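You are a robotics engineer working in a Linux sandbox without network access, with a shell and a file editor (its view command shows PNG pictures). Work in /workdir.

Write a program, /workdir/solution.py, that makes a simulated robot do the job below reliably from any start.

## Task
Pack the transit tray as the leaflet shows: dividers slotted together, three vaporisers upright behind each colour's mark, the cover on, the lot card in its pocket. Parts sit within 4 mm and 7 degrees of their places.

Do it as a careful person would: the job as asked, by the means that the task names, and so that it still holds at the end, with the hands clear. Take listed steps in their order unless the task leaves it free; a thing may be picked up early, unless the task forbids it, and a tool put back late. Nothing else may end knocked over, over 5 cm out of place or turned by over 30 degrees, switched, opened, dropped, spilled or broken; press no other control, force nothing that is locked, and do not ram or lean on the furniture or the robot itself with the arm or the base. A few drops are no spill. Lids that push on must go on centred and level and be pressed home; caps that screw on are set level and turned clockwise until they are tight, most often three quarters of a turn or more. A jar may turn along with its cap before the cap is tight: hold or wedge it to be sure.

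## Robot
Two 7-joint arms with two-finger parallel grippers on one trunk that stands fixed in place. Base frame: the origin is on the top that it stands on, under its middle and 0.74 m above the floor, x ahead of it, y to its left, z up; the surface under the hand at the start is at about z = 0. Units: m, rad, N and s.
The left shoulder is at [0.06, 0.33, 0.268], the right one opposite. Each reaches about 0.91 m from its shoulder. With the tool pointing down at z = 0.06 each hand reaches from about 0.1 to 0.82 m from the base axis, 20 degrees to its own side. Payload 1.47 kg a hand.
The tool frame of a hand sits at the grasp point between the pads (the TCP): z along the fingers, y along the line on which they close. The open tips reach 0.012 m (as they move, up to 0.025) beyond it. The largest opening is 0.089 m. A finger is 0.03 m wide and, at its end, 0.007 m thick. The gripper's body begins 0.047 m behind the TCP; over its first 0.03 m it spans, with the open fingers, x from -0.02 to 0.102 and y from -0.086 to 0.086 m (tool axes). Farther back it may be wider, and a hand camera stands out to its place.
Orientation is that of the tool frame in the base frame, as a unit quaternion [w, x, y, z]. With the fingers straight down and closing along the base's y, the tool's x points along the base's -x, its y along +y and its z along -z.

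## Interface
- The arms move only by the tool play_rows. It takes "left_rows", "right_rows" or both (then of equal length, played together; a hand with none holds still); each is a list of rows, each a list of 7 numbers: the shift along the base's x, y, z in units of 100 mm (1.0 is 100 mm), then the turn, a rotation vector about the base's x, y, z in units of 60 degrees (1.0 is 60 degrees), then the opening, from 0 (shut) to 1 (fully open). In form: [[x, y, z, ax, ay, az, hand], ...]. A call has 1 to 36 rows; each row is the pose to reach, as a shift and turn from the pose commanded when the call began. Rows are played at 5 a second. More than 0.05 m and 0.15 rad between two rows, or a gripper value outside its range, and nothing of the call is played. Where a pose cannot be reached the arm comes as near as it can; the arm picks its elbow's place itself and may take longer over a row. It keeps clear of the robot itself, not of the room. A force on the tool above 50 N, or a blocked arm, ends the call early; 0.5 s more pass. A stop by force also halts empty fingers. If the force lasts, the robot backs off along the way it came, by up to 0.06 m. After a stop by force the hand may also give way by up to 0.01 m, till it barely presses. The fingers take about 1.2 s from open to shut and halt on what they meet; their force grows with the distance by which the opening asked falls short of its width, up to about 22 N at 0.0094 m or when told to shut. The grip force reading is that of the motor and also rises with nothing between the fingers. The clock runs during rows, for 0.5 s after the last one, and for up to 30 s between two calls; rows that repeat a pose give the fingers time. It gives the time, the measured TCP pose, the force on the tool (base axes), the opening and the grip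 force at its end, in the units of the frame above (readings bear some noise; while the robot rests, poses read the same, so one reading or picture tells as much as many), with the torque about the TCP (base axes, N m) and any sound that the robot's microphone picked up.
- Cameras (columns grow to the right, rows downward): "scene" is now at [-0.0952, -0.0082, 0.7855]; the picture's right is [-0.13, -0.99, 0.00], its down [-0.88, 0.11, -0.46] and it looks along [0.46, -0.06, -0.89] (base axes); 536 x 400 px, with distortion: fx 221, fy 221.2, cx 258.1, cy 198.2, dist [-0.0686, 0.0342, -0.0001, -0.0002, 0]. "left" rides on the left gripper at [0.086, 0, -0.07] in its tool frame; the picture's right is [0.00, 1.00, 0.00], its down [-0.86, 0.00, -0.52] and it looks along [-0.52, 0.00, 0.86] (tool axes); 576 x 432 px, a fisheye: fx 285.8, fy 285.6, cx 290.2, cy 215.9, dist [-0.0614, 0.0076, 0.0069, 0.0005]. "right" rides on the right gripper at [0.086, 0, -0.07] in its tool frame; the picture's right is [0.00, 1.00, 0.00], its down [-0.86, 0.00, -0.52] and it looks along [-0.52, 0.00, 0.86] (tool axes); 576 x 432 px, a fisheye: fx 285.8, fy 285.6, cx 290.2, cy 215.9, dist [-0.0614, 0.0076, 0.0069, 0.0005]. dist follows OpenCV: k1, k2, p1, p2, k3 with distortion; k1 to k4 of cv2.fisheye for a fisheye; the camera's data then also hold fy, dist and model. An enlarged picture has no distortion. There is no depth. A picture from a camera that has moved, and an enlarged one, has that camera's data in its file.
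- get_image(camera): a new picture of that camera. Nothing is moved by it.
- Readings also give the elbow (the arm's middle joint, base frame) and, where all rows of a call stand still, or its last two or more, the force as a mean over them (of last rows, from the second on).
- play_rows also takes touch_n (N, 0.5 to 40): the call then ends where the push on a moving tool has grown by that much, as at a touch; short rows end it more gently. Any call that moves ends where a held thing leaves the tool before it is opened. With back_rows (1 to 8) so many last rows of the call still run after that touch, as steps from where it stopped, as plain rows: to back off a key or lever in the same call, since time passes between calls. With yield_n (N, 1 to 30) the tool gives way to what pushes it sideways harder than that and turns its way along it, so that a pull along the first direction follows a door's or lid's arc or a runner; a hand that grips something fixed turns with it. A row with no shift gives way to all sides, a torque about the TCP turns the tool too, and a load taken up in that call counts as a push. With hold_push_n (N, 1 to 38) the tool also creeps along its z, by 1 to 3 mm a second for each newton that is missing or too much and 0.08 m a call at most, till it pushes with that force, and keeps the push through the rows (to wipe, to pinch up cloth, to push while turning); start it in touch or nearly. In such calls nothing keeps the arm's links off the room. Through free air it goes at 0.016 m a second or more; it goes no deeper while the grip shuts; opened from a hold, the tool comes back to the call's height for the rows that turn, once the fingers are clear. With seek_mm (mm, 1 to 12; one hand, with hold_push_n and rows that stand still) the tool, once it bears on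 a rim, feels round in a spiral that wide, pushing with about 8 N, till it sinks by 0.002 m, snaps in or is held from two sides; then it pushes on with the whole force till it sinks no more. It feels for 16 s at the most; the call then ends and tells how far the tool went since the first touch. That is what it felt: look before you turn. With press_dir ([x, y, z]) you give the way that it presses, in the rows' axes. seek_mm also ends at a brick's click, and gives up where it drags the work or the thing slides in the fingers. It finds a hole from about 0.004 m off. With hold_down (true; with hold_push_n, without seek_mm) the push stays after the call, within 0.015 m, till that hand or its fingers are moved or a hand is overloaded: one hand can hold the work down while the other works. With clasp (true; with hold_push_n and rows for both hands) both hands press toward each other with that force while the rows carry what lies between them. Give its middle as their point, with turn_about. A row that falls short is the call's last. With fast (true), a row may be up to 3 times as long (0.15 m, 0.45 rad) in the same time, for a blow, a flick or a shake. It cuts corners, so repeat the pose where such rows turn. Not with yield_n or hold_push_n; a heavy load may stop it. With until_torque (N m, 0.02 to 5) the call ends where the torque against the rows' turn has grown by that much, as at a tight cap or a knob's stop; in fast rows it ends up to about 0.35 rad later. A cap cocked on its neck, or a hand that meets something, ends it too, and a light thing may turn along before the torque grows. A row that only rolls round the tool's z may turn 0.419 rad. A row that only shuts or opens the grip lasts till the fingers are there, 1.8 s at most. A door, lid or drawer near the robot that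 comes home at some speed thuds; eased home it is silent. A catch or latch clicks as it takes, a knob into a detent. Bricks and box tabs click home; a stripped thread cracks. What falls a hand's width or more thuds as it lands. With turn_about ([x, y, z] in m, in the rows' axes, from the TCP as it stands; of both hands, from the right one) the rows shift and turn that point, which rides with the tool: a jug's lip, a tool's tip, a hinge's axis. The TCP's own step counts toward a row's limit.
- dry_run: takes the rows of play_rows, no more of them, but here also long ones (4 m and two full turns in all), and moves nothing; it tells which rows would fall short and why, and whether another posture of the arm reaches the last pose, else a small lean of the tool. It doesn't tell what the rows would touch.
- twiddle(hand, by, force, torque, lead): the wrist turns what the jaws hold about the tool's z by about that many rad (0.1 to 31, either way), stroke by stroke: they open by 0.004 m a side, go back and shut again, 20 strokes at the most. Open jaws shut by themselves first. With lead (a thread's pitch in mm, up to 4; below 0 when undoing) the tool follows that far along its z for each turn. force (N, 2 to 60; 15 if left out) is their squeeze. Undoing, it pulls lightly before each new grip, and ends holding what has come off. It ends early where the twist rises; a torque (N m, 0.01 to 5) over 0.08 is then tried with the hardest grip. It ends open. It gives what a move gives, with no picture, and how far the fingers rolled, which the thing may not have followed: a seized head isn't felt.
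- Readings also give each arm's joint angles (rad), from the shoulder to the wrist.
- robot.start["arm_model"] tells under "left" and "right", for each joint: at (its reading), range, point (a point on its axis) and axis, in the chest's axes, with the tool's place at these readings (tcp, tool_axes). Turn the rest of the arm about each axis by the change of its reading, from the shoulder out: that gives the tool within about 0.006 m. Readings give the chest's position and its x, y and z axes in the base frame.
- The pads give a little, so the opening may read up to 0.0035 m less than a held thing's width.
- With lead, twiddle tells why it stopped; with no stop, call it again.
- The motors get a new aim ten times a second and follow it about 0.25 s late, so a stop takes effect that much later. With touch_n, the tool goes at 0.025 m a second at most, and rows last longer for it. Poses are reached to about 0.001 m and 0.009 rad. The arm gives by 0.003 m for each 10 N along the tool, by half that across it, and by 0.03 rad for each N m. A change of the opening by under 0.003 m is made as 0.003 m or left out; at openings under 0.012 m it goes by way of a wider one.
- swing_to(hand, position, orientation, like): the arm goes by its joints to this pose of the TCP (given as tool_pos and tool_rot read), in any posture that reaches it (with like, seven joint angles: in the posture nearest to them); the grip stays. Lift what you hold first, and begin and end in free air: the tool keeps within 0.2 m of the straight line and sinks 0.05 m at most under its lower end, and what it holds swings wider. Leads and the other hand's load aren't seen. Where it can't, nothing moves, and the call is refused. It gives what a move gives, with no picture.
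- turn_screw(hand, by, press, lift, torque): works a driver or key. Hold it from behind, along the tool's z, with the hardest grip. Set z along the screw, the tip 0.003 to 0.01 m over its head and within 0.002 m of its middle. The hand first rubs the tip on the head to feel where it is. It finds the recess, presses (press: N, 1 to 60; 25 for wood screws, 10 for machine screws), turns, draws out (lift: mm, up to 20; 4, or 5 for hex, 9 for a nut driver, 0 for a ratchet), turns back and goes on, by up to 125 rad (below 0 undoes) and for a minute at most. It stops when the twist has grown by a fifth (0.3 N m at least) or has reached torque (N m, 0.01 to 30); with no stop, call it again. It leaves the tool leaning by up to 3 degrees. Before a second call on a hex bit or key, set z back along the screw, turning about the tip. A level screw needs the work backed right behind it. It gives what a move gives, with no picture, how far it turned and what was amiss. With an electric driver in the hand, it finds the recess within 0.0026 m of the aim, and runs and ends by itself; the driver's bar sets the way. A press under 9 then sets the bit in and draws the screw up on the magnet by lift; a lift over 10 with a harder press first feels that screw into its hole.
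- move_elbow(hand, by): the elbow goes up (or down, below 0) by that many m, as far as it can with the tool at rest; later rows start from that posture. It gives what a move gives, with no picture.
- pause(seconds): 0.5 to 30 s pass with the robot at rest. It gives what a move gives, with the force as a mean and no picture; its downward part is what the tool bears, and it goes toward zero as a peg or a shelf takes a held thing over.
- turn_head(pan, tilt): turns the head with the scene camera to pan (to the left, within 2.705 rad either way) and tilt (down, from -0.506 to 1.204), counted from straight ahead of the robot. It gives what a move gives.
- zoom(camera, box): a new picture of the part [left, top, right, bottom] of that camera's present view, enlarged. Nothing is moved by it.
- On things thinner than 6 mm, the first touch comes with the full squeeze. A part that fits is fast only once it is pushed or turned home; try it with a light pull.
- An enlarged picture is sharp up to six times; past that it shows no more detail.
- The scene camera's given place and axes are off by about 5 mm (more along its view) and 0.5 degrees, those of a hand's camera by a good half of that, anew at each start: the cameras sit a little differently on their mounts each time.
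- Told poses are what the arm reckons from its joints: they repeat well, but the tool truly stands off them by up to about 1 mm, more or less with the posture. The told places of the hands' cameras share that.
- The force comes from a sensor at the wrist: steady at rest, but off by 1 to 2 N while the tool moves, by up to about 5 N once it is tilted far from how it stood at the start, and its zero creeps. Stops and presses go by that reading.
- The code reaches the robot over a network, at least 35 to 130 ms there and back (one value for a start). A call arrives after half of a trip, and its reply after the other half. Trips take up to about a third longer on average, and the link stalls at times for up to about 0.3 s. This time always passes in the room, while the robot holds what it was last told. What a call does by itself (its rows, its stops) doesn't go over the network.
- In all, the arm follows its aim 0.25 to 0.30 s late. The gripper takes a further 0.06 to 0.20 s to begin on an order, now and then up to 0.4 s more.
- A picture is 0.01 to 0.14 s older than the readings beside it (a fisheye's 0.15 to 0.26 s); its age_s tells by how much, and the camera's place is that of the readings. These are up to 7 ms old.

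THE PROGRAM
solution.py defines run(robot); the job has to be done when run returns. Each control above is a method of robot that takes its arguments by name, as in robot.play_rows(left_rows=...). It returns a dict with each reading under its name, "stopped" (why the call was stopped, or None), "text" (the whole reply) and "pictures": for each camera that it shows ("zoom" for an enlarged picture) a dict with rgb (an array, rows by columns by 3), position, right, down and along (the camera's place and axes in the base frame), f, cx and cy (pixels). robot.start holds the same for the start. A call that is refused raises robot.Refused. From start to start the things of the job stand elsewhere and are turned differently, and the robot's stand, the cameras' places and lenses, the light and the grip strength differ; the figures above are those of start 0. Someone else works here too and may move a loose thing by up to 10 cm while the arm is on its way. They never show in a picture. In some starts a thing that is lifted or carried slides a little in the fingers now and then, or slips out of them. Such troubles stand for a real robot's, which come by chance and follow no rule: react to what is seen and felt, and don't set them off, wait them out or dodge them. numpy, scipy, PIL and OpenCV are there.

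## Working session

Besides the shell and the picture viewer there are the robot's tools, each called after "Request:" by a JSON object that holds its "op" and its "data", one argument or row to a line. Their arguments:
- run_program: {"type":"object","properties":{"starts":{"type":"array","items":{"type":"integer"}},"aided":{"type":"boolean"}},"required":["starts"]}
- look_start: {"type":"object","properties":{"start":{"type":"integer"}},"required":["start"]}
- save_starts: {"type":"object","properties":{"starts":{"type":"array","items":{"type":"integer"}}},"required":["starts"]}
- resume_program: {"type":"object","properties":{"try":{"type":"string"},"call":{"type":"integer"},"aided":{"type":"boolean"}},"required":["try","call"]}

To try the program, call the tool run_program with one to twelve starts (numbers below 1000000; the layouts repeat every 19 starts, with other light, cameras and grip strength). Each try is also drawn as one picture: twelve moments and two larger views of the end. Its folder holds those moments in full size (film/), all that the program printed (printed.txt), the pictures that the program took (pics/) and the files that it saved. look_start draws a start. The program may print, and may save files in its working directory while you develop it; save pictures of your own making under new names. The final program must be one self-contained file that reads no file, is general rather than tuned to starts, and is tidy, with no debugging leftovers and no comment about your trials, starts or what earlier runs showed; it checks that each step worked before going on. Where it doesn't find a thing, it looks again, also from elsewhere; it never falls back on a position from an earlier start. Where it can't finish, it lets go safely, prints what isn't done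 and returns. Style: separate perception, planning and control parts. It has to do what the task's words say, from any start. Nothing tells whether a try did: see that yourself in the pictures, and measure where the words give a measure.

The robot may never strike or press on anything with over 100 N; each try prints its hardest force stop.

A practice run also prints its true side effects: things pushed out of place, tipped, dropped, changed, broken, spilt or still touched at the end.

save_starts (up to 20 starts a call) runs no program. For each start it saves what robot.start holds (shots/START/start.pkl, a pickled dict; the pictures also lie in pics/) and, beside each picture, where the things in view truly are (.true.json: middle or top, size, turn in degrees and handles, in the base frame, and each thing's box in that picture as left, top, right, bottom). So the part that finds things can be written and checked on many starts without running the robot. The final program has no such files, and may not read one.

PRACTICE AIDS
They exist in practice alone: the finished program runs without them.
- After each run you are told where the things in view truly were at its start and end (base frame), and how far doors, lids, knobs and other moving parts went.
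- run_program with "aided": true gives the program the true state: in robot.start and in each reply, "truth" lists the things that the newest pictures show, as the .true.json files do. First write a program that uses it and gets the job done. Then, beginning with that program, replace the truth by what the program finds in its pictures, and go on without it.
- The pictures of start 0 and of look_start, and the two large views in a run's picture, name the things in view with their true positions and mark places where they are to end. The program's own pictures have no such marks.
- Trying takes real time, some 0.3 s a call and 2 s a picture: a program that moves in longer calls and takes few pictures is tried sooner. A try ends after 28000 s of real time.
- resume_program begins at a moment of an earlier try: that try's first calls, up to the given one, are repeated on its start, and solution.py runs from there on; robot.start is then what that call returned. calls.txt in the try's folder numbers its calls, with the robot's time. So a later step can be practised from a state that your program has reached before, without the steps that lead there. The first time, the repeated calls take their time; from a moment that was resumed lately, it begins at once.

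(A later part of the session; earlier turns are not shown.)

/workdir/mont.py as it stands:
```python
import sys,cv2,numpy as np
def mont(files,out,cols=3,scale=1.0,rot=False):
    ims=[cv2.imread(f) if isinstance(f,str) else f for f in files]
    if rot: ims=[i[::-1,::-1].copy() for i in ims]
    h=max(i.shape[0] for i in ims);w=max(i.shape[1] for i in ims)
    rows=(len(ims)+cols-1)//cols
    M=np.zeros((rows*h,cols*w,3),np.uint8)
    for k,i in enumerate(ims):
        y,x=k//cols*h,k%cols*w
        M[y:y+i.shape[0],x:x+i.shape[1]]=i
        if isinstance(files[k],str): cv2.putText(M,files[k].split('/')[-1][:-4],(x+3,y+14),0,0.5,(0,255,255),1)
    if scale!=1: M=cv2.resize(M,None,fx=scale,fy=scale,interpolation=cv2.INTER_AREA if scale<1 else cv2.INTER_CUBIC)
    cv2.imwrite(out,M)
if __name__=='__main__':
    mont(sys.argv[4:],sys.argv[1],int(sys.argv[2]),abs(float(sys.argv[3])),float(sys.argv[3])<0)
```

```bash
        for side in (0.0, np.pi):
            yield cost, width, (shift(z=kind.grip_z + 9 * abs(pitch)) @ turn(z=yaw + side) @ turn(y=pitch)
                                @ shift(z=FINGERTIP) @ POINT_DOWN)


def approach_opening(width):
    return width + (24.0 if width > 6 else 9.0)


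def lookout(part, grasp):
    """The pose above a grasp from which the hand camera examines a part."""
    if part.kind is VAPORISER:
        return shift(z=60.0) @ grasp
    if part.kind is COVER:
        return shift(z=100.0) @ grasp
    return shift(*-30.0 * part.pose[:3, 1]) @ shift(z=140.0 - part.kind.grip_z) @ grasp


def lifted(part_pose, hold):
    """The tool's pose when a part has been raised along its own axis to the carrying height."""
    return part_pose @ shift(z=CARRY_Z - part_pose[2, 3]) @ inverse(hold)


def releases(scene, place):
    """The poses in which a part may be let go: all but the card fit either way round."""
    pose = scene.tray @ place.release
    return [pose] if place.kind is CARD else [pose, pose @ turn(z=np.pi)]


def routes(models, scene, part, place, busy_side):
    """The ways to take a part to its place, the best first."""
    obstacles = scene.blocks(but=part)
    found = []
    for price, width, grip in grasps(part.kind):
        if found and price > min(route.cost for route in found) + 3.0:
            continue
        hold, grasp = inverse(grip), part.pose @ grip
        gap = clearance(grasp, approach_opening(width), obstacles)
        if gap < 0.5:
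            continue
        price += 2 * ramp(gap, 12.0, 0.0) * (part.kind is VAPORISER)
        price += ramp(moved(grasp, CAMERA_MOUNT[:3, 3])[0], 480.0, 620.0)      # leaflets stand behind
        for model, release in itertools.product(models, releases(scene, place)):
            cost = price + 0.5 * (model.side != busy_side)
            cost += 3 * ramp(clearance(release @ grip, width, []), 15.0, -5.0)
            cost += 0.1 * abs(model.roll(release @ grip) - model.roll(grasp))
            cost += max(model.strain(grasp), model.strain(lifted(part.pose, hold)))
            cost += max(model.strain(release @ grip), model.strain(lifted(release, hold)))
            if np.isfinite(cost):
                found.append(Route(cost, model.side, part, hold, width, lookout(part, grasp), grasp,
                                   inverse(scene.tray) @ release))
    return sorted(found, key=lambda route: route.cost)


def descent(start, end, care):
    """Heights from start down to end, closely spaced round those where a touch is likely."""
    heights, z = [], start
    while z > end + 1e-6:
        slow = any(-3.0 < z - level <= 3.5 + 1e-6 for level in care)
        ahead = [level + 3.5 for level in care if level + 3.5 < z - 1e-6]
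        z = max(end, z - 1.2) if slow else max([end, z - 30.0] + ahead)
        heights += [z] * (2 if not slow and z in ahead else 1)
    return heights


def tray_viewpoints(model, scene):
    """Poses round the tray from which to calibrate a hand camera, by quarter turns."""
    obstacles = scene.blocks()
    for quarter in range(4):
        choices = []
        for swing, out in itertools.product((0.0, -0.5, 0.5), (35.0, 0.0, -35.0)):
            yaw = (quarter - 1) * np.pi / 2 + swing
            pose = (scene.tray @ turn(z=yaw) @ shift(out, 0, (200.0, 250.0)[quarter % 2]) @ POINT_DOWN)
            cost = model.strain(pose) + 5 * ramp(clearance(pose, FULL_OPENING, obstacles), 25.0, 0.0)
            if cost < 5:
                choices.append((cost + abs(swing) + abs(out - 35) / 70, pose))
        yield [pose for _, pose in sorted(choices, key=lambda choice: choice[0])]


EOF
cat > src/e_arm.py <<'EOF'
# =============================================================================
# Control: one arm
# =============================================================================

class Setback(Exception):
    """A step did not work out as planned."""


class Arm:
    """Moves one arm by absolute poses and takes pictures with its camera."""

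    def __init__(self, robot, side):
        self.robot, self.side = robot, side
        self.model = ArmModel(robot.start, side)
        self.reply = robot.start
        self.aim, self.opening = self.pose, min(self.width, FULL_OPENING)
        self.aim_known = True
        self.mount, self.calibrated = CAMERA_MOUNT, False
        self.lens = Lens(robot.start["pictures"][side])
        self.bench = bench_colour(robot.start["pictures"][side]["rgb"])

    def reading(self, name):
        return np.array(self.reply[f"{self.side}_{name}"], float)

    @property
    def pose(self):
        pose = shift(*1000 * self.reading("tool_pos"))
        pose[:3, :3] = Rotation.from_quat(np.roll(self.reading("tool_rot"), -1)).as_matrix()
        return pose

    @property
    def width(self):
        return 1000 * float(self.reading("grip_width"))

    def rows(self, poses):
        """Rows for some poses, counted from the pose that is commanded now."""
        rows, before = [], np.zeros(3)
        for pose in poses:
            spin = rotation_between(self.aim, pose)
            other_way = spin * (1 - 2 * np.pi / max(np.linalg.norm(spin), 1e-9))
            before = min(spin, other_way, key=lambda s: np.linalg.norm(s - before))
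            rows.append([*(pose[:3, 3] - self.aim[:3, 3]) / 100, *before / np.radians(60),
                         self.opening / FULL_OPENING])
        return {f"{self.side}_rows": np.array(rows).tolist()}

    def follow(self, poses, touch=None):
        """Plays a path; returns why it was stopped, or None."""
        options = {"touch_n": touch} if touch else {}
        for first in range(0, len(poses), 36):
            stretch = poses[first:first + 36]
            self.reply = self.robot.play_rows(**self.rows(stretch), **options)
            if self.reply["stopped"]:
                self.aim, self.aim_known = self.pose, False
                return self.reply["stopped"]
            self.aim = stretch[-1]
            astray = distance(self.aim, self.pose) > 1.5
            if not touch and (astray or not self.aim_known):
                self.aim, self.aim_known = self.pose, True
        return None

    def move(self, pose):
        """Goes to a pose through free air."""
        stopped = self.follow(self.model.path(self.aim, pose))
        if stopped or distance(self.pose, pose) > 8.0:
            raise Setback(f"the {self.side} arm was held up: {stopped}")

    def lower(self, line, start, end, care, touch):
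        """Feels its way down through the poses line(height); returns why it stopped."""
        return self.follow([line(z) for z in descent(start, end, care)], touch)

    def rise(self, z):
        if self.aim[2, 3] < z - 1.0:
            self.move(shift(z=z - self.aim[2, 3]) @ self.aim)

    def travel(self, pose):
        """Brings the empty hand to a pose over the things; False if it is out of reach."""
        turned = abs(self.model.roll(pose) - self.model.roll(self.aim))
        if distance(self.aim, pose) > 70.0 or turned > 0.5:
            above = shift(z=max(0.0, TRAVEL_Z - pose[2, 3])) @ pose
            like = self.model.posture(above)
            if like is None:
                return False
            self.rise(TRAVEL_Z)
            try:
                self.reply = self.robot.swing_to(
                    hand=self.side, position=(above[:3, 3] / 1000).tolist(),
                    orientation=np.roll(Rotation.from_matrix(above[:3, :3]).as_quat(), 1).tolist(),
                    like=np.clip(like, *self.model.limits.T).tolist())
            except self.robot.Refused:
                return False
            self.aim, self.aim_known = above, True
            if self.reply["stopped"] or distance(above, self.pose) > 3.0:
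                self.aim = self.pose
                return False
        if distance(self.aim, pose) < 0.5 and np.linalg.norm(rotation_between(self.aim, pose)) < 0.005:
            return True
        if not self.reaches([pose]):
            return False
        self.move(pose)
        return True

    def reaches(self, poses):
        """Whether the arm, from its present posture, can go through some poses in turn."""
        rows = []
        for start, end in zip([self.aim] + poses, poses):
            rows += self.model.path(start, end)[::-1][::5][::-1]
        return "every row is in reach" in self.robot.dry_run(**self.rows(rows[:36]))["text"]

    def grip(self, opening):
        self.opening = opening
        self.reply = self.robot.play_rows(**self.rows([self.aim] * 2))

    def look(self, points=None):
        """A wide view, or one that is enlarged on some points."""
        self.reply = self.robot.pause(seconds=0.5)
        if points is None:
            picture = self.robot.get_image(camera=self.side)["pictures"][self.side]
            self.bench = bench_colour(picture["rgb"])
        else:
            pixels = self.lens.project(moved(inverse(self.pose @ self.mount), points))
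            low, high = pixels.min(0) - 5, pixels.max(0) + 5
            half = np.clip((high - low).max() / 2, 48, self.lens.size[1] / 2)
            middle = np.clip((low + high) / 2, half, self.lens.size - half)
            box = np.rint([*middle - half, *middle + half]).astype(int).tolist()
            picture = self.robot.zoom(camera=self.side, box=box)["pictures"]["zoom"]
        axes = Rotation.from_matrix(np.transpose([picture[k] for k in ("right", "down", "along")]))
        tool = self.pose
        tool[:3, :3] = axes.as_matrix() @ CAMERA_MOUNT[:3, :3].T
        return View(picture, tool, self.width, self.mount, self.bench)


EOF
cat > src/f_job.py <<'EOF'
# =============================================================================
# Control: the job
# =============================================================================

SURVEY = {"right": ((400, -420), (270, -420), (250, -160), (400, -160)),
          "left": ((400, 60), (250, 60), (270, 280), (400, 280))}
SURVEY_Z = 340.0
PARKED = {"left": shift(260, 680, 360) @ POINT_DOWN, "right": shift(260, -680, 360) @ POINT_DOWN}
TRAY_BLOCK = block((-97, 111), 55, (0, 50))


class Packer:
    def __init__(self, robot):
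        self.arms = {side: Arm(robot, side) for side in ("left", "right")}
        self.scene = Scene()
        self.busy = None

    def note(self, *words):
        pass

    # ---- Taking turns and looking round

    def use(self, side):
        """The arm of that side, with the other one out of its way."""
        for other in self.arms.values():
            if other.side != side and distance(other.aim, PARKED[other.side]) > 20:
                other.rise(SURVEY_Z)
                if not other.travel(PARKED[other.side]):
                    raise Setback(f"the {other.side} arm can't get out of the way")
        self.busy = side
        return self.arms[side]

    def survey(self):
        """Looks over the bench with both hand cameras and lists what stands where."""
        views = []
        for side, spots in SURVEY.items():
            arm = self.use(side)
            arm.grip(FULL_OPENING)
            views += [arm.look() for x, y in spots if arm.travel(shift(x, y, SURVEY_Z) @ POINT_DOWN)]
        plan, scene = Plan(views), self.scene
        if scene.tray is None:
            scene.tray = spot_tray(plan)[1]
        scene.loose = []
        first = len(scene.packed(LONG, SHORT))
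        rack = spot_rack(plan, first)[1]
        for k, kind in list(enumerate(RACK_ORDER))[first:]:
            scene.loose.append(Part(kind, rack @ shift(0, k * RACK_PITCH, RACK_FLOOR)))
        if not scene.packed(COVER):
            scene.loose.append(Part(COVER, spot_cover(plan)[1]))
        for colour in COLOURS:
            missing = 3 - sum(place.colour == colour for place in scene.packed())
            spots = [(score - ramp(distance(pose, scene.tray), 400.0, 520.0), pose)
                     for score, pose in spot_vaporisers(plan, colour, 9)
                     if TRAY_BLOCK.at(scene.tray).gap(pose[None, :3, 3])[0] > 5]
            spots.sort(key=lambda spot: -spot[0])
            scene.loose += [Part(VAPORISER, pose, colour) for _, pose in spots[:missing]]

    def calibrate(self, arm):
        """Finds how a hand camera sits, from views of the tray; returns those views."""
        scene, views = self.scene, []
        shape, clutter = scene.tray_shape(), scene.blocks(margin=2.0)
        arm.grip(FULL_OPENING)
        for choices in tray_viewpoints(arm.model, scene):
            if any(arm.travel(pose) for pose in choices[:3]):
                views.append(arm.look(TRAY_BLOCK.at(scene.tray).lattice()))
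                scene.tray = fit_standing(views[-1], shape, scene.tray, clutter, 14.0).pose
        arm.mount, fit = fit_mount(views, CAMERA_MOUNT, shape, scene.tray, clutter)
        self.note("calibrate", arm, views, fit)
        if len(views) < 3 or fit.quality < 0.35:
            raise Setback("the tray was not seen clearly")
        scene.tray, arm.calibrated = fit.pose, True
        return views

    def read_tray(self):
        """Calibrates the better placed arm on the tray and reads the colour marks."""
        side = min(self.arms, key=lambda s: abs(self.arms[s].model.polar(self.scene.tray)[0] - 400))
        views = self.calibrate(self.use(side))
        facing = min(views, key=lambda view: moved(inverse(self.scene.tray), view.eye)[1])
        facing.camera = facing.tool @ self.arms[side].mount
        marks, clearness = read_marks(facing, self.scene.tray)
        self.note("marks", marks, clearness)
        self.scene.places = packing_list(marks)

    # ---- Picking up

    def approach(self, part, place):
        """Brings a hand over a part, in a posture from which it can take it to its place."""
        scene, models = self.scene, [arm.model for arm in self.arms.values()]
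        for route in routes(models, scene, part, place, self.busy)[:8]:
            arm = self.use(route.side)
            if not arm.calibrated:
                self.calibrate(arm)
            release = scene.tray @ route.release
            if arm.travel(route.lookout) and arm.reaches(
                    [route.grasp, lifted(part.pose, route.hold), lifted(release, route.hold),
                     release @ inverse(route.hold)]):
                return arm, route
            self.note("refused", route)
        raise Setback(f"no arm can take the {place} to its place")

    def examine(self, arm, part, first_look):
        """Measures the pose of the part under the hand."""
        kind = part.kind
        view = arm.look(np.vstack([b.lattice() for b in part.blocks(12.0)]))
        swing = (np.pi / 2, 0.12) if kind is VAPORISER and first_look else (0.1, 0.025)
        fit = fit_standing(view, kind.shape, part.pose, self.scene.blocks(but=part), 10.0, *swing)
        self.note("examine", view, part, fit)
        if fit.quality < 0.35:
            raise Setback(f"the {kind.name} is not where it was")
        return fit.pose

    def pick(self, part, place):
        """Grips a part and lifts it; returns the arm and the route."""
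        for look in range(4):
            arm, route = self.approach(part, place)
            if abs(arm.opening - approach_opening(route.width)) > 1.0:
                arm.grip(approach_opening(route.width))
            expected, part.pose = part.pose, self.examine(arm, part, look == 0)
            if abs(wrap(heading(part.pose) - heading(expected))) < 0.25:
                break
        grasp, kind = part.pose @ inverse(route.hold), part.kind
        depth = kind.height - kind.grip_z
        arm.move(shift(z=max(depth + 12.0, 125.0 - kind.grip_z)) @ grasp)
        stopped = arm.lower(lambda z: shift(z=z) @ grasp, arm.aim[2, 3] - grasp[2, 3], 0.0, (depth,), 4.0)
        if stopped:
            arm.rise(route.lookout[2, 3])
            raise Setback(f"the fingers met something over the {kind.name}")
        arm.grip(0.0)
        self.note("gripped", arm.width, arm.reading("grasp_force"), arm.reading("force"))
        if abs(arm.width - route.width) > 4.0:
            arm.grip(approach_opening(route.width))
            arm.rise(route.lookout[2, 3])
            raise Setback(f"the fingers missed the {kind.name}")
        self.scene.loose.remove(part)
        arm.move(lifted(part.pose, route.hold))
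        return arm, route

    # ---- Putting in

    def sight(self, arm, kind, hold):
        """Measures, in one picture, the held part and the tray under it; returns the hold."""
        scene = self.scene
        held = [b.at(arm.pose @ hold) for b in bulk(kind)]
        view = arm.look(np.vstack([b.lattice() for b in held + [TRAY_BLOCK.at(scene.tray)]]))
        part = fit_held(view, kind.shape, hold)
        clutter = scene.blocks(margin=1.5)
        if kind is not COVER:
            clutter += [b.at(view.tool @ part.pose) for b in bulk(kind, 0.7)]
        tray = fit_standing(view, scene.tray_shape(), scene.tray, clutter, 4.0, 0.03, 0.015)
        self.note("sight", view, kind, hold, part, tray, clutter)
        if part.quality < 0.2 or tray.quality < 0.2:
            raise Setback(f"the {kind.name} or the tray is not where it should be")
        scene.tray = tray.pose
        return part.pose

    def insert(self, arm, route, place):
        """Lowers the held part into its place, and tries anew where it catches."""
        scene, kind, hold = self.scene, place.kind, route.hold
        arm.move(lifted(scene.tray @ route.release, hold))
        height = CARRY_Z - route.release[2, 3]
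        overshoot = 0.0 if kind in (SHORT, CARD) else 2.5
        for dx, dy in ((0, 0), (0, 0), (0.6, 0.5), (-0.6, -0.5), (0.6, -0.5), (-0.6, 0.5)):
            hold = self.sight(arm, kind, hold)
            release = scene.tray @ route.release @ shift(dx, dy)

            def line(z):
                return release @ shift(z=z) @ inverse(hold)

            arm.move(line(height))
            stopped = arm.lower(line, height, -overshoot, place.guides + (0.0,), 4.0)
            left = (inverse(release) @ arm.pose @ hold)[2, 3]
            self.note("lowered", stopped, left, arm.reading("force"), arm.reading("wrist_torque"), arm.width)
            if left < 2.5:
                return hold
            height = place.guides[0] + 8.0
            arm.move(line(height))
        raise Setback(f"the {place} does not go in")

    def let_go(self, arm, route):
        arm.grip(route.width + 6.0)
        away = arm.aim @ route.hold
        arm.move(away @ shift(z=max(50.0, 140.0 + FINGERTIP - arm.aim[2, 3])) @ inverse(route.hold))

    def press(self, arm, pose, force):
        """Presses down with shut fingers, whose tips should come to rest at a pose.

        Returns how far above that pose they stopped.
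        """
        tool = pose @ shift(z=FINGERTIP) @ POINT_DOWN
        arm.grip(0.0)
        arm.move(shift(z=arm.aim[2, 3] - tool[2, 3]) @ tool)
        start = arm.aim[2, 3] - tool[2, 3]
        stopped = arm.lower(lambda z: shift(z=z) @ tool, start, -4.0, (12.0, 6.0, 0.0), force)
        left = arm.pose[2, 3] - tool[2, 3]
        self.note("pressed", stopped, left, arm.reading("force"))
        arm.rise(tool[2, 3] + start)
        return left

    def confirm(self, arm, place, route):
        scene = self.scene
        seat = scene.tray @ place.seat
        view = arm.look(np.vstack([b.at(seat).lattice() for b in bulk(place.kind, 10.0)]))
        clutter = scene.blocks(but=place, margin=1.0) + [b.at(scene.tray) for b in scene.tray_shape().solids]
        fit = fit_standing(view, place.kind.shape, seat, clutter, 3.0, 0.03, 0.03)
        self.note("confirm", view, place, fit, clutter)

    def pack(self, place):
        scene = self.scene
        part = next(p for p in scene.loose if p.kind is place.kind and p.colour == place.colour)
        arm, route = self.pick(part, place)
        self.insert(arm, route, place)
        self.let_go(arm, route)
        if place.kind is SHORT:
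            top = scene.tray @ route.release @ inverse(place.release) @ place.seat @ shift(z=SHORT.height)
            if abs(wrap(heading(top) - heading(arm.aim))) > np.pi / 2:
                top = top @ turn(z=np.pi)
            self.press(arm, top, 10.0)
        self.confirm(arm, place, route)
        place.filled = True

    def work(self):
        for arm in self.arms.values():
            arm.rise(SURVEY_Z)
        self.survey()
        self.read_tray()
        for place in self.scene.places:
            self.note("start", place)
            self.pack(place)


def run(robot):
    Packer(robot).work()
EOF
cat > src/z_dev.py <<'EOF'


# ---------------- development recorder (not part of the final program)
import pickle as _pk, time as _tm, traceback as _tb, base64 as _b64
np.set_printoptions(precision=1, suppress=True, linewidth=200)
_LOG = open("log.txt", "w")
_REC = []
_ST = {"calls": 0, "t": 0.0, "pic": 0}
def _p(*a): print(f"[{_ST['calls']:4d} {_ST['t']:6.1f}]", *a, file=_LOG, flush=True)
def _xyt(p): return np.r_[p[:2, 3], np.degrees(heading(p))]
def _tw(p): return np.r_[p[:3, 3], np.degrees(rotation_between(np.eye(4), p))]
def _over(view, items, text):
    im = np.clip(view.rgb[:, :, ::-1] * 1.15, 0, 255).astype(np.uint8)
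    for shape, pose, clutter in items:
        pts, px, nr, scale = visible_edges(view, shape, inverse(view.camera) @ pose, view.hand + list(clutter))
        if not len(px): continue
        off, _ = nearest_edges(view, px, nr, max(1.8, 0.6 * np.median(scale)))
        for (u, v), o, s in zip(px, off, scale):
            cv2.circle(im, (int(u * 16), int(v * 16)), 14, (0, 255, 0) if abs(o) < max(0.7, 0.35 * s) else (0, 0, 255), -1, cv2.LINE_AA, 4)
    cv2.putText(im, f"{_ST['calls']} {text}", (3, 14), 0, 0.5, (0, 255, 255), 1)
    cv2.imwrite(f"o{_ST['calls']:04d}_{text.split()[0]}{len(_REC)}.jpg", im)
def _rec(tag, view, **kw):
    _REC.append(dict(tag=tag, call=_ST["calls"], pic=view.meta, tool=view.tool, camera=view.camera, opening=view.opening, bench=view.bench, **kw))
_oldinit = View.__init__
def _vinit(self, picture, tool, opening, mount, bench):
    _oldinit(self, picture, tool, opening, mount, bench)
    self.meta = dict(picture, rgb=cv2.imencode(".png", picture["rgb"])[1].tobytes()); self.opening = opening
View.__init__ = _vinit
def _state(P):
    return dict(tray=P.scene.tray, busy=P.busy, loose=[(p.kind.name, p.pose, p.colour) for p in P.scene.loose],
                marks=[p.colour for p in P.scene.places if p.colour][::3], filled=[p.filled for p in P.scene.places],
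                arms={s: dict(mount=a.mount, calibrated=a.calibrated, aim=a.aim, opening=a.opening, bench=a.bench) for s, a in P.arms.items()})
def _note(self, what, *a):
    if what == "calibrate":
        arm, views, fit = a
        _p(what, arm.side, len(views), "mount", _tw(inverse(CAMERA_MOUNT) @ arm.mount), "tray", _xyt(fit.pose), "q %.2f" % fit.quality)
        for v in views:
            v.camera = v.tool @ arm.mount; _rec("cal", v, state=_state(self)); _over(v, [(self.scene.tray_shape(), fit.pose, self.scene.blocks(margin=2))], "cal")
    elif what == "examine":
        view, part, fit = a
        _p(what, part.colour, part.kind.name, _xyt(fit.pose), "moved", _xyt(fit.pose) - _xyt(part.pose), "q %.2f" % fit.quality)
        _rec(what, view, kind=part.kind.name, colour=part.colour, guess=part.pose, fit=tuple(fit), state=_state(self))
        _over(view, [(part.kind.shape, fit.pose, self.scene.blocks(but=part))], "examine %.2f" % fit.quality)
    elif what == "sight":
        view, kind, hold, part, tray, clutter = a
        _p(what, "hold", _tw(inverse(hold) @ part.pose), "q %.2f" % part.quality, "tray", _xyt(inverse(self.scene.tray) @ tray.pose), "q %.2f" % tray.quality)
        _rec(what, view, kind=kind.name, hold=hold, part=tuple(part), tray=tuple(tray), state=_state(self))
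        _over(view, [(kind.shape, view.tool @ part.pose, []), (self.scene.tray_shape(), tray.pose, clutter)], "sight %.2f %.2f" % (part.quality, tray.quality))
    elif what == "confirm":
        view, place, fit, clutter = a
        _p(what, _xyt(inverse(self.scene.tray @ place.seat) @ fit.pose), "q %.2f" % fit.quality)
        _rec(what, view, place=self.scene.places.index(place), fit=tuple(fit), state=_state(self))
        _over(view, [(place.kind.shape, fit.pose, clutter)], "confirm %.2f" % fit.quality)
    elif what == "start":
        _p("=====", a[0]); _REC.append(dict(tag="state", call=_ST["calls"], state=_state(self)))
    elif what in ("refused", "route"):
        r = a[0]; _p(what, r.side, "cost %.1f" % r.cost, "w", r.width, "grasp", _xyt(r.grasp), "tilt %.0f" % np.degrees(np.arccos(-r.grasp[2, 2])), _ST.get("dry", "")[:200] if what == "refused" else "")
    elif a and isinstance(a[0], View):
        _rec(what, a[0], state=_state(self)); _over(a[0], a[1], what); _p(what, *a[2:])
    else:
        _p(what, *[("%.1f" % x if isinstance(x, float) else x) for x in a])
Packer.note = _note
class _Spy:
    def __init__(s, r): s._r = r; s.start = r.start; s.Refused = r.Refused
    def __getattr__(s, n):
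        f = getattr(s._r, n)
        def g(**k):
            try: o = f(**k)
            except s._r.Refused as e:
                _ST["calls"] += 1; _ST["dry"] = str(e); _p("REFUSED", n, str(e)[:200]); raise
            _ST["calls"] += 1; _ST["t"] = o.get("time_s", _ST["t"])
            if n == "dry_run": _ST["dry"] = o["text"]
            if o.get("stopped") and not str(o["stopped"]).startswith("touch"): _p("STOP", n, o["stopped"])
            if "sound" in o and o["sound"]: _p("SOUND", o["sound"])
            return o
        return g
_run = run
def run(robot):
    t0 = _tm.time()
    try:
        _run(_Spy(robot))
    except Exception:
        _p(_tb.format_exc()); print(_tb.format_exc()[-300:])
    _p("end; real %.0f s" % (_tm.time() - t0))
    _pk.dump(_REC, open("rec.pkl", "wb"))
EOF
cat > build.sh <<'EOF'
#!/bin/bash
cd /workdir && cat src/[a-y]_*.py src/z_dev.py > solution.py && python3 -c "import ast;ast.parse(open('solution.py').read())" && wc -l solution.py
EOF
chmod +x build.sh; ./build.sh
cat > t8.py <<'EOF'
from dev import *
from truth import truth
for s in range(19):
    st=pickle.load(open(f'shots/{s}/start.pkl','rb'));M=[ArmModel(st,x) for x in('left','right')];T=truth(s);sc=Scene()
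    K={k.name:k for k in(LONG,SHORT,CARD,VAPORISER)}
    for t in T:
        p=on_table(t['centre'][0]*1e3,t['centre'][1]*1e3,np.radians(t['yaw']))
        if 'tray' in t['name']: sc.tray=p@shift(-7)
        elif 'vapor' in t['name']: sc.loose.append(Part(VAPORISER,p,t['name'].split()[0]))
        elif t['name'] in K: sc.loose.append(Part(K[t['name']],shift(z=3.9)@p))
    sc.loose.sort(key=lambda p:p.pose[0,3]);sc.places=packing_list(COLOURS);out=[];busy='right';t0=time.time()
    for pl in sc.places:
        part=next((p for p in sc.loose if p.kind is pl.kind and p.colour==pl.colour),None)
        if part is None: continue
        R=routes(M,sc,part,pl,busy);sc.loose.remove(part)
        if not R: out.append('NONE(%s)'%pl);continue
        r=R[0];busy=r.side;tl=np.degrees(np.arccos(min(1,-r.grasp[2,2])))
        out.append('%s%.1f%s%s'%(r.side[0],r.cost,'W' if r.width>20 else '','p%.0f'%tl if tl>1 else ''))
    print(s,' '.join(out),'| cal',[[len(c) for c in tray_viewpoints(m,sc)] for m in M],'%.0fs'%(time.time()-t0))
EOF
python3 t8.py
```

```text
1443 solution.py
0 r0.0 r0.0 r0.1 r0.1 r0.1 r0.1 r0.0 l0.8 l0.1 l0.1 l0.1 l0.0 l0.1 l0.1 r0.8 | cal [[9, 9, 9, 6], [9, 9, 9, 9]] 3s
1 r0.0 r0.1 r0.1 r0.1 r0.1 r0.1 r0.0 l0.6 l0.5 l0.0 l0.0 l0.0 l0.0 l0.0 l0.2 | cal [[9, 9, 9, 6], [9, 8, 9, 9]] 3s
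2 r0.0 r0.0 r0.1 r0.2 r0.2 r0.1 r0.0 l0.8 l0.0 l0.5 l0.3 l1.2 l0.1 l0.3 l0.2 | cal [[9, 9, 9, 9], [9, 9, 9, 9]] 3s
3 r0.1 r0.1 r0.0 r0.2 r0.0 r0.1 r0.2 l0.6 l0.1 l0.1 l0.0 l0.0 l0.0 l0.0 l0.5 | cal [[9, 9, 9, 9], [9, 9, 9, 8]] 4s
4 r0.0 r0.0 r0.1 r0.1 r0.1 l2.1p14 l0.1 l0.1 l0.0 l0.5 l0.1 r0.5 r0.0 r0.1 l0.7 | cal [[9, 9, 9, 6], [9, 6, 9, 9]] 3s
5 r0.0 r0.0 r0.1 r0.1 r0.2 r0.4 l0.6 l0.1 l0.0 l0.0 l0.1 l0.1 l0.1 l0.1 l0.3 | cal [[9, 9, 9, 9], [9, 9, 9, 9]] 4s
6 r0.3 r0.7 r0.6 r0.3 r0.8 r0.0 r0.0 r0.3 r0.3 r0.1 r0.3 r0.2 r0.0 r0.5 r0.5 | cal [[9, 9, 9, 6], [6, 9, 9, 9]] 4s
7 r0.0 r0.0 r0.1 r0.1 r0.1 r0.1 r0.0 l0.8 l0.3 l0.1 l0.1 l0.0 l0.2 l0.0 l0.4 | cal [[9, 9, 9, 6], [9, 9, 9, 9]] 3s
8 r0.0 r0.0 r0.2 r0.1 r0.2 r0.1 r0.0 l0.6 l0.1 l0.1 l0.1 l0.1 l0.1 l0.1 l0.6 | cal [[9, 9, 9, 9], [9, 9, 9, 9]] 4s
9 r0.0 r0.0 r0.1 r0.1 r0.1 r0.0 r0.2 l0.6 l0.9 l0.1 l0.1 l0.0 l0.0 l0.1 l0.2 | cal [[9, 9, 9, 6], [9, 6, 9, 9]] 3s
10 r0.0 r0.0 r0.1 r0.1 r0.2 r0.1 r0.0 l0.6 l0.0 l0.0 l0.1 l0.0 l0.0 l0.1 r0.8 | cal [[9, 9, 9, 9], [9, 9, 9, 9]] 3s
11 r0.0 r0.0 r0.1 r0.1 r0.1 r0.1 r0.7 l0.6 l0.1 l0.5 l0.2 l0.0 l0.0 l0.0 r1.3 | cal [[9, 9, 9, 6], [9, 7, 9, 9]] 4s
12 r0.0 r0.0 r0.1 r0.1 r0.1 r0.4 r0.4 l0.6 l0.0 l0.0 l0.1 l0.4 l0.0 l0.0 l0.3 | cal [[9, 9, 9, 9], [9, 6, 9, 9]] 4s
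13 r0.6 r1.0 r0.8 r0.5 r1.0 r0.1 r0.6 l0.6 l0.0 l0.0 l0.1 l0.3 r0.5 r0.6 r0.8 | cal [[8, 9, 9, 9], [6, 9, 9, 9]] 4s
14 r0.8 r1.2 r1.0 r1.0 r0.8 r0.5 r0.1 l0.7 l0.2 l0.2 l0.5 r0.9 r0.1 r0.7 r0.3 | cal [[8, 9, 9, 6], [6, 9, 9, 9]] 5s
15 r0.7 r1.1 r0.9 r0.5 r1.2 r0.1 r0.0 r0.4 r0.2 r0.1 r0.5 r0.5 r0.1 r0.7 r1.1 | cal [[8, 9, 9, 6], [6, 9, 9, 9]] 4s
16 r0.0 r0.0 r0.1 r0.1 r0.1 l1.1 l0.1 l0.1 l0.0 l0.8 l0.1 l0.0 l0.1 l0.1 l0.2 | cal [[9, 9, 9, 6], [9, 6, 9, 9]] 4s
17 r0.2 r0.6 r0.5 r0.2 r0.6 r0.1 r0.0 r0.1 r1.6p14 r0.1 r0.3 r0.0 r0.1 r0.4 r0.4 | cal [[9, 6, 9, 4], [9, 9, 9, 9]] 4s
18 r0.0 r0.0 r0.2 r0.1 r0.2 r0.0 r0.0 l0.6 l0.0 l0.0 l0.1 l0.1 l0.0 l0.1 r0.8 | cal [[9, 9, 9, 6], [9, 9, 9, 9]] 3s
```

Request:
{"op": "run_program", "data": {
  "starts": [0,15]
}}

```text
start 0: the program ran to its end; ended at 215 s after 143 calls; force stops 0; side effects: short divider is still touched; picture: runs/008_start0/film.png
truly, at the start (base frame, m): transit tray middle [0.286, -0.068, 0.019], turned -86.0 degrees; long divider middle [0.379, -0.056, 0.027], turned -91.0 degrees; long divider middle [0.403, -0.057, 0.027], turned -91.0 degrees; short divider middle [0.427, -0.057, 0.027], turned -91.0 degrees; short divider middle [0.451, -0.057, 0.027], turned -91.0 degrees; short divider middle [0.475, -0.057, 0.027], turned -91.0 degrees; lot card middle [0.499, -0.058, 0.03], turned -91.0 degrees; pink vaporiser middle [0.5, 0.184, 0.055], turned -63.0 degrees; pink vaporiser middle [0.354, 0.175, 0.055], turned -67.0 degrees; pink vaporiser middle [0.12, 0.176, 0.055], turned -114.0 degrees; orange vaporiser middle [0.431, 0.159, 0.055], turned -120.0 degrees; orange vaporiser middle [0.13, 0.044, 0.055], turned -59.0 degrees; orange vaporiser middle [0.127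, 0.111, 0.055], turned 14.0 degrees; white vaporiser middle [0.217, 0.146, 0.055], turned -90.0 degrees; white vaporiser middle [0.492, 0.028, 0.055], turned -108.0 degrees; white vaporiser middle [0.473, 0.094, 0.055], turned -88.0 degrees
truly, at the end (base frame, m): transit tray middle [0.286, -0.068, 0.019], turned -86.0 degrees; long divider middle [0.3, -0.06, 0.027], turned -87.0 degrees; long divider middle [0.271, -0.062, 0.027], turned -87.0 degrees; short divider middle [0.288, -0.062, 0.08], turned -176.0 degrees; short divider middle [0.45, -0.057, 0.027], turned -91.0 degrees; short divider middle [0.474, -0.057, 0.027], turned -91.0 degrees; lot card middle [0.498, -0.058, 0.03], turned -91.0 degrees; pink vaporiser middle [0.5, 0.184, 0.055], turned -63.0 degrees; pink vaporiser middle [0.354, 0.175, 0.055], turned -67.0 degrees; pink vaporiser middle [0.12, 0.176, 0.055], turned -114.0 degrees; orange vaporiser middle [0.431, 0.159, 0.055], turned -120.0 degrees; orange vaporiser middle [0.13, 0.044, 0.055], turned -59.0 degrees; orange vaporiser middle [0.127, 0.111, 0.055], turned 14.0 degrees; white vaporiser middle [0.217, 0.146, 0.055], turned -90.0 degrees; white vaporiser middle [0.492, 0.028, 0.055], turned -108.0 degrees; white vaporiser middle [0.473, 0.094, 0.055], turned -88.0 degrees
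k
    self.pack(place)
    ~~~~~~~~~^^^^^^^
  File "solution.py", line 1337, in pack
    self.insert(arm, route, place)
    ~~~~~~~~~~~^^^^^^^^^^^^^^^^^^^
  File "solution.py", line 1303, in insert
    raise Setback(f"the {place} does not go in")
<run_path>.Setback: the short divider does not go in

start 15: the program ran to its end; ended at 75 s after 54 calls; force stops 0; side effects: none; picture: runs/008_start15/film.png
truly, at the start (base frame, m): transit tray middle [0.244, -0.296, 0.019], turned -106.0 degrees; long divider middle [0.37, -0.246, 0.027], turned -75.0 degrees; long divider middle [0.393, -0.24, 0.027], turned -75.0 degrees; short divider middle [0.416, -0.234, 0.027], turned -75.0 degrees; short divider middle [0.439, -0.227, 0.027], turned -75.0 degrees; short divider middle [0.462, -0.221, 0.027], turned -75.0 degrees; lot card middle [0.485, -0.215, 0.03], turned -75.0 degrees; pink vaporiser middle [0.452, 0.043, 0.055], turned -131.0 degrees; pink vaporiser middle [0.376, -0.036, 0.055], turned -84.0 degrees; pink vaporiser middle [0.138, 0.024, 0.055], turned -127.0 degrees; orange vaporiser middle [0.479, -0.084, 0.055], turned -66.0 degrees; orange vaporiser middle [0.216, -0.117, 0.055], turned -77.0 degrees; orange vaporiser middle [0.226, -0.026, 0.055], turned -88.0 degrees; white vaporiser middle [0.281, -0.042, 0.055], turned -100.0 degrees; white vaporiser middle [0.362, -0.11, 0.055], turned -69.0 degrees; white vaporiser middle [0.414, -0.115, 0.055], turned -83.0 degrees
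truly, at the end (base frame, m): transit tray middle [0.244, -0.296, 0.019], turned -106.0 degrees; long divider middle [0.37, -0.246, 0.027], turned -75.0 degrees; long divider middle [0.393, -0.24, 0.027], turned -75.0 degrees; short divider middle [0.416, -0.234, 0.027], turned -75.0 degrees; short divider middle [0.439, -0.227, 0.027], turned -75.0 degrees; short divider middle [0.462, -0.221, 0.027], turned -75.0 degrees; lot card middle [0.485, -0.215, 0.03], turned -75.0 degrees; pink vaporiser middle [0.452, 0.043, 0.055], turned -131.0 degrees; pink vaporiser middle [0.376, -0.036, 0.055], turned -84.0 degrees; pink vaporiser middle [0.138, 0.024, 0.055], turned -127.0 degrees; orange vaporiser middle [0.479, -0.084, 0.055], turned -66.0 degrees; orange vaporiser middle [0.216, -0.117, 0.055], turned -77.0 degrees; orange vaporiser middle [0.226, -0.026, 0.055], turned -88.0 degrees; white vaporiser middle [0.281, -0.042, 0.055], turned -100.0 degrees; white vaporiser middle [0.362, -0.11, 0.055], turned -69.0 degrees; white vaporiser middle [0.414, -0.115, 0.055], turned -83.0 degrees
", line 1351, in work
    self.read_tray()
    ~~~~~~~~~~~~~~^^
  File "solution.py", line 1203, in read_tray
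    views = self.calibrate(self.use(side))
  File "solution.py", line 1196, in calibrate
    raise Setback("the tray was not seen clearly")
<run_path>.Setback: the tray was not seen clearly
```

```bash
cd /workdir; cut -c1-200 runs/008_start0/log.txt | grep -v '^ '; cut -c1-200 runs/008_start15/log.txt | grep -v '^ '; tail -22 runs/008_start0/calls.txt | cut -c1-160; ls runs/008_start0; python3 mont.py v/a.png 4 0.62 runs/008_start0/o*.jpg
```

```text
[  53   70.8] calibrate left 4 mount [ 1.6 -0.7  0.8 -0.1  0.1  0. ] tray [285.9 -61.2 -86.6] q 0.82
[  53   70.8] marks ['pink', 'orange', 'white', 'teal'] 1.0
[  53   70.8] ===== long divider
[  61   82.4] examine  long divider [379.1 -56.6 -90.7] moved [ 1.6 -3.7  1.3] q 0.99
[  64   90.7] gripped 2.3 19.1 [-0.1 -0.3 -0.2]
[  68   95.0] sight hold [-0.1 -0.4  0.1  0.  -0.  -0.1] q 0.93 tray [ 0.6 -0.2 -0. ] q 0.66
[  70  104.3] STOP play_rows stopped in row 17 (left hand): the force on the tool changed by as much as was asked; the commanded pose now lies on the row's line, as far along as the tool got
[  70  104.3] lowered stopped in row 17 (left hand): the force on the tool changed by as much as was asked; the commanded pose now lies on the row's line, as far along as the tool got 0.5 [-0.1  0.2  
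[  74  108.7] confirm [-0.4  0.2 -0. ] q 0.93
[  74  108.7] ===== long divider
[  82  116.0] examine  long divider [403.1 -57.  -90.7] moved [ 1.6 -3.3  1.3] q 0.94
[  85  124.5] gripped 2.3 18.7 [ 0.  -0.2 -0.1]
[  89  129.3] sight hold [ 0.2 -0.5  0.1  0.  -0.  -0.1] q 0.90 tray [-0.   0.5 -0. ] q 0.77
[  91  136.6] STOP play_rows stopped in row 12 (left hand): the force on the tool changed by as much as was asked; the commanded pose now lies on the row's line, as far along as the tool got
[  91  136.6] lowered stopped in row 12 (left hand): the force on the tool changed by as much as was asked; the commanded pose now lies on the row's line, as far along as the tool got 32.6 [-0.3  0.1 
[  94  138.7] sight hold [ 0.1  0.   0.2 -0.  -0.1 -0. ] q 0.90 tray [ 0.1 -0.5  0.1] q 0.67
[  96  144.3] STOP play_rows stopped in row 14 (left hand): the force on the tool changed by as much as was asked; the commanded pose now lies on the row's line, as far along as the tool got
[  96  144.3] lowered stopped in row 14 (left hand): the force on the tool changed by as much as was asked; the commanded pose now lies on the row's line, as far along as the tool got 0.5 [ 0.  -0.3 -
[ 100  148.1] confirm [2.6 0.3 0. ] q 0.86
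[ 100  148.1] ===== short divider
[ 108  157.1] examine  short divider [426.9 -56.8 -90.7] moved [ 1.4 -2.2  1.3] q 0.97
[ 111  165.2] gripped 2.3 18.1 [ 0.3 -0.2 -0.1]
[ 115  172.4] sight hold [ 0.4 -0.5 -0.1  0.   0.  -0. ] q 0.91 tray [-0.7  0.5 -0. ] q 0.65
[ 117  180.8] STOP play_rows stopped in row 19 (left hand): the force on the tool changed by as much as was asked; the commanded pose now lies on the row's line, as far along as the tool got
[ 117  180.8] lowered stopped in row 19 (left hand): the force on the tool changed by as much as was asked; the commanded pose now lies on the row's line, as far along as the tool got 19.0 [ 0.4 -0.3 
[ 120  182.9] sight hold [ 0.4  0.   0.2  0.  -0.2 -0. ] q 0.89 tray [-0.   0.2 -0. ] q 0.55
[ 122  188.2] STOP play_rows stopped in row 16 (left hand): the force on the tool changed by as much as was asked; the commanded pose now lies on the row's line, as far along as the tool got
[ 122  188.2] lowered stopped in row 16 (left hand): the force on the tool changed by as much as was asked; the commanded pose now lies on the row's line, as far along as the tool got 19.6 [-0.4 -0.1 
[ 125  190.3] sight hold [ 0.3  0.1  0.2  0.  -0.2 -0.1] q 0.92 tray [ 0.1 -0.2 -0. ] q 0.62
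[ 127  193.9] STOP play_rows stopped in row 8 (left hand): the force on the tool changed by as much as was asked; the commanded pose now lies on the row's line, as far along as the tool got
[ 127  193.9] lowered stopped in row 8 (left hand): the force on the tool changed by as much as was asked; the commanded pose now lies on the row's line, as far along as the tool got 31.3 [ 0.2 -0.1  
[ 130  196.1] sight hold [ 0.3  0.   0.2 -0.  -0.2 -0.1] q 0.94 tray [ 0.1 -0.1  0. ] q 0.62
[ 132  201.3] STOP play_rows stopped in row 16 (left hand): the force on the tool changed by as much as was asked; the commanded pose now lies on the row's line, as far along as the tool got
[ 132  201.3] lowered stopped in row 16 (left hand): the force on the tool changed by as much as was asked; the commanded pose now lies on the row's line, as far along as the tool got 21.3 [-0.6  0.  
[ 135  203.4] sight hold [ 0.3 -0.   0.2 -0.  -0.2 -0. ] q 0.87 tray [ 0.2  0.3 -0. ] q 0.61
[ 137  208.7] STOP play_rows stopped in row 17 (left hand): the force on the tool changed by as much as was asked; the commanded pose now lies on the row's line, as far along as the tool got
[ 137  208.7] lowered stopped in row 17 (left hand): the force on the tool changed by as much as was asked; the commanded pose now lies on the row's line, as far along as the tool got 20.0 [-0.7 -0.1 
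[ 140  210.8] sight hold [ 0.4  0.   0.1  0.  -0.2 -0. ] q 0.89 tray [-0.4 -0.1 -0. ] q 0.66
[ 142  214.0] STOP play_rows stopped in row 6 (left hand): the force on the tool changed by as much as was asked; the commanded pose now lies on the row's line, as far along as the tool got
[ 142  214.0] lowered stopped in row 6 (left hand): the force on the tool changed by as much as was asked; the commanded pose now lies on the row's line, as far along as the tool got 33.5 [ 0.   0.  -
[ 143  215.1] Traceback (most recent call last):
<run_path>.Setback: the short divider does not go in

[ 143  215.1] end; real 391 s
[  54   75.2] calibrate right 4 mount [-1.6  2.5  0.   0.3  0.2  0.2] tray [ 242.2 -293.6 -105.6] q 0.28
[  54   75.2] Traceback (most recent call last):
<run_path>.Setback: the tray was not seen clearly

[  54   75.2] end; real 133 s
122 188.2 s play_rows
123 189.2 s play_rows
124 190.3 s pause
125 190.4 s zoom
126 191.7 s play_rows
127 193.9 s play_rows
128 194.9 s play_rows
129 196.1 s pause
130 196.2 s zoom
131 197.4 s play_rows
132 201.3 s play_rows
133 202.3 s play_rows
134 203.4 s pause
135 203.5 s zoom
136 204.7 s play_rows
137 208.7 s play_rows
138 209.7 s play_rows
139 210.8 s pause
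140 210.9 s zoom
141 212.2 s play_rows
142 214.0 s play_rows
143 215.1 s play_rows
calls.txt
film
film.png
log.txt
o0053_cal1.jpg
o0053_cal2.jpg
o0053_cal3.jpg
o0053_cal4.jpg
o0061_examine6.jpg
o0068_sight7.jpg
o0074_confirm8.jpg
o0082_examine10.jpg
o0089_sight11.jpg
o0094_sight12.jpg
o0100_confirm13.jpg
o0108_examine15.jpg
o0115_sight16.jpg
o0120_sight17.jpg
o0125_sight18.jpg
o0130_sight19.jpg
o0135_sight20.jpg
o0140_sight21.jpg
pics
printed.txt
rec.pkl
solution.py
```

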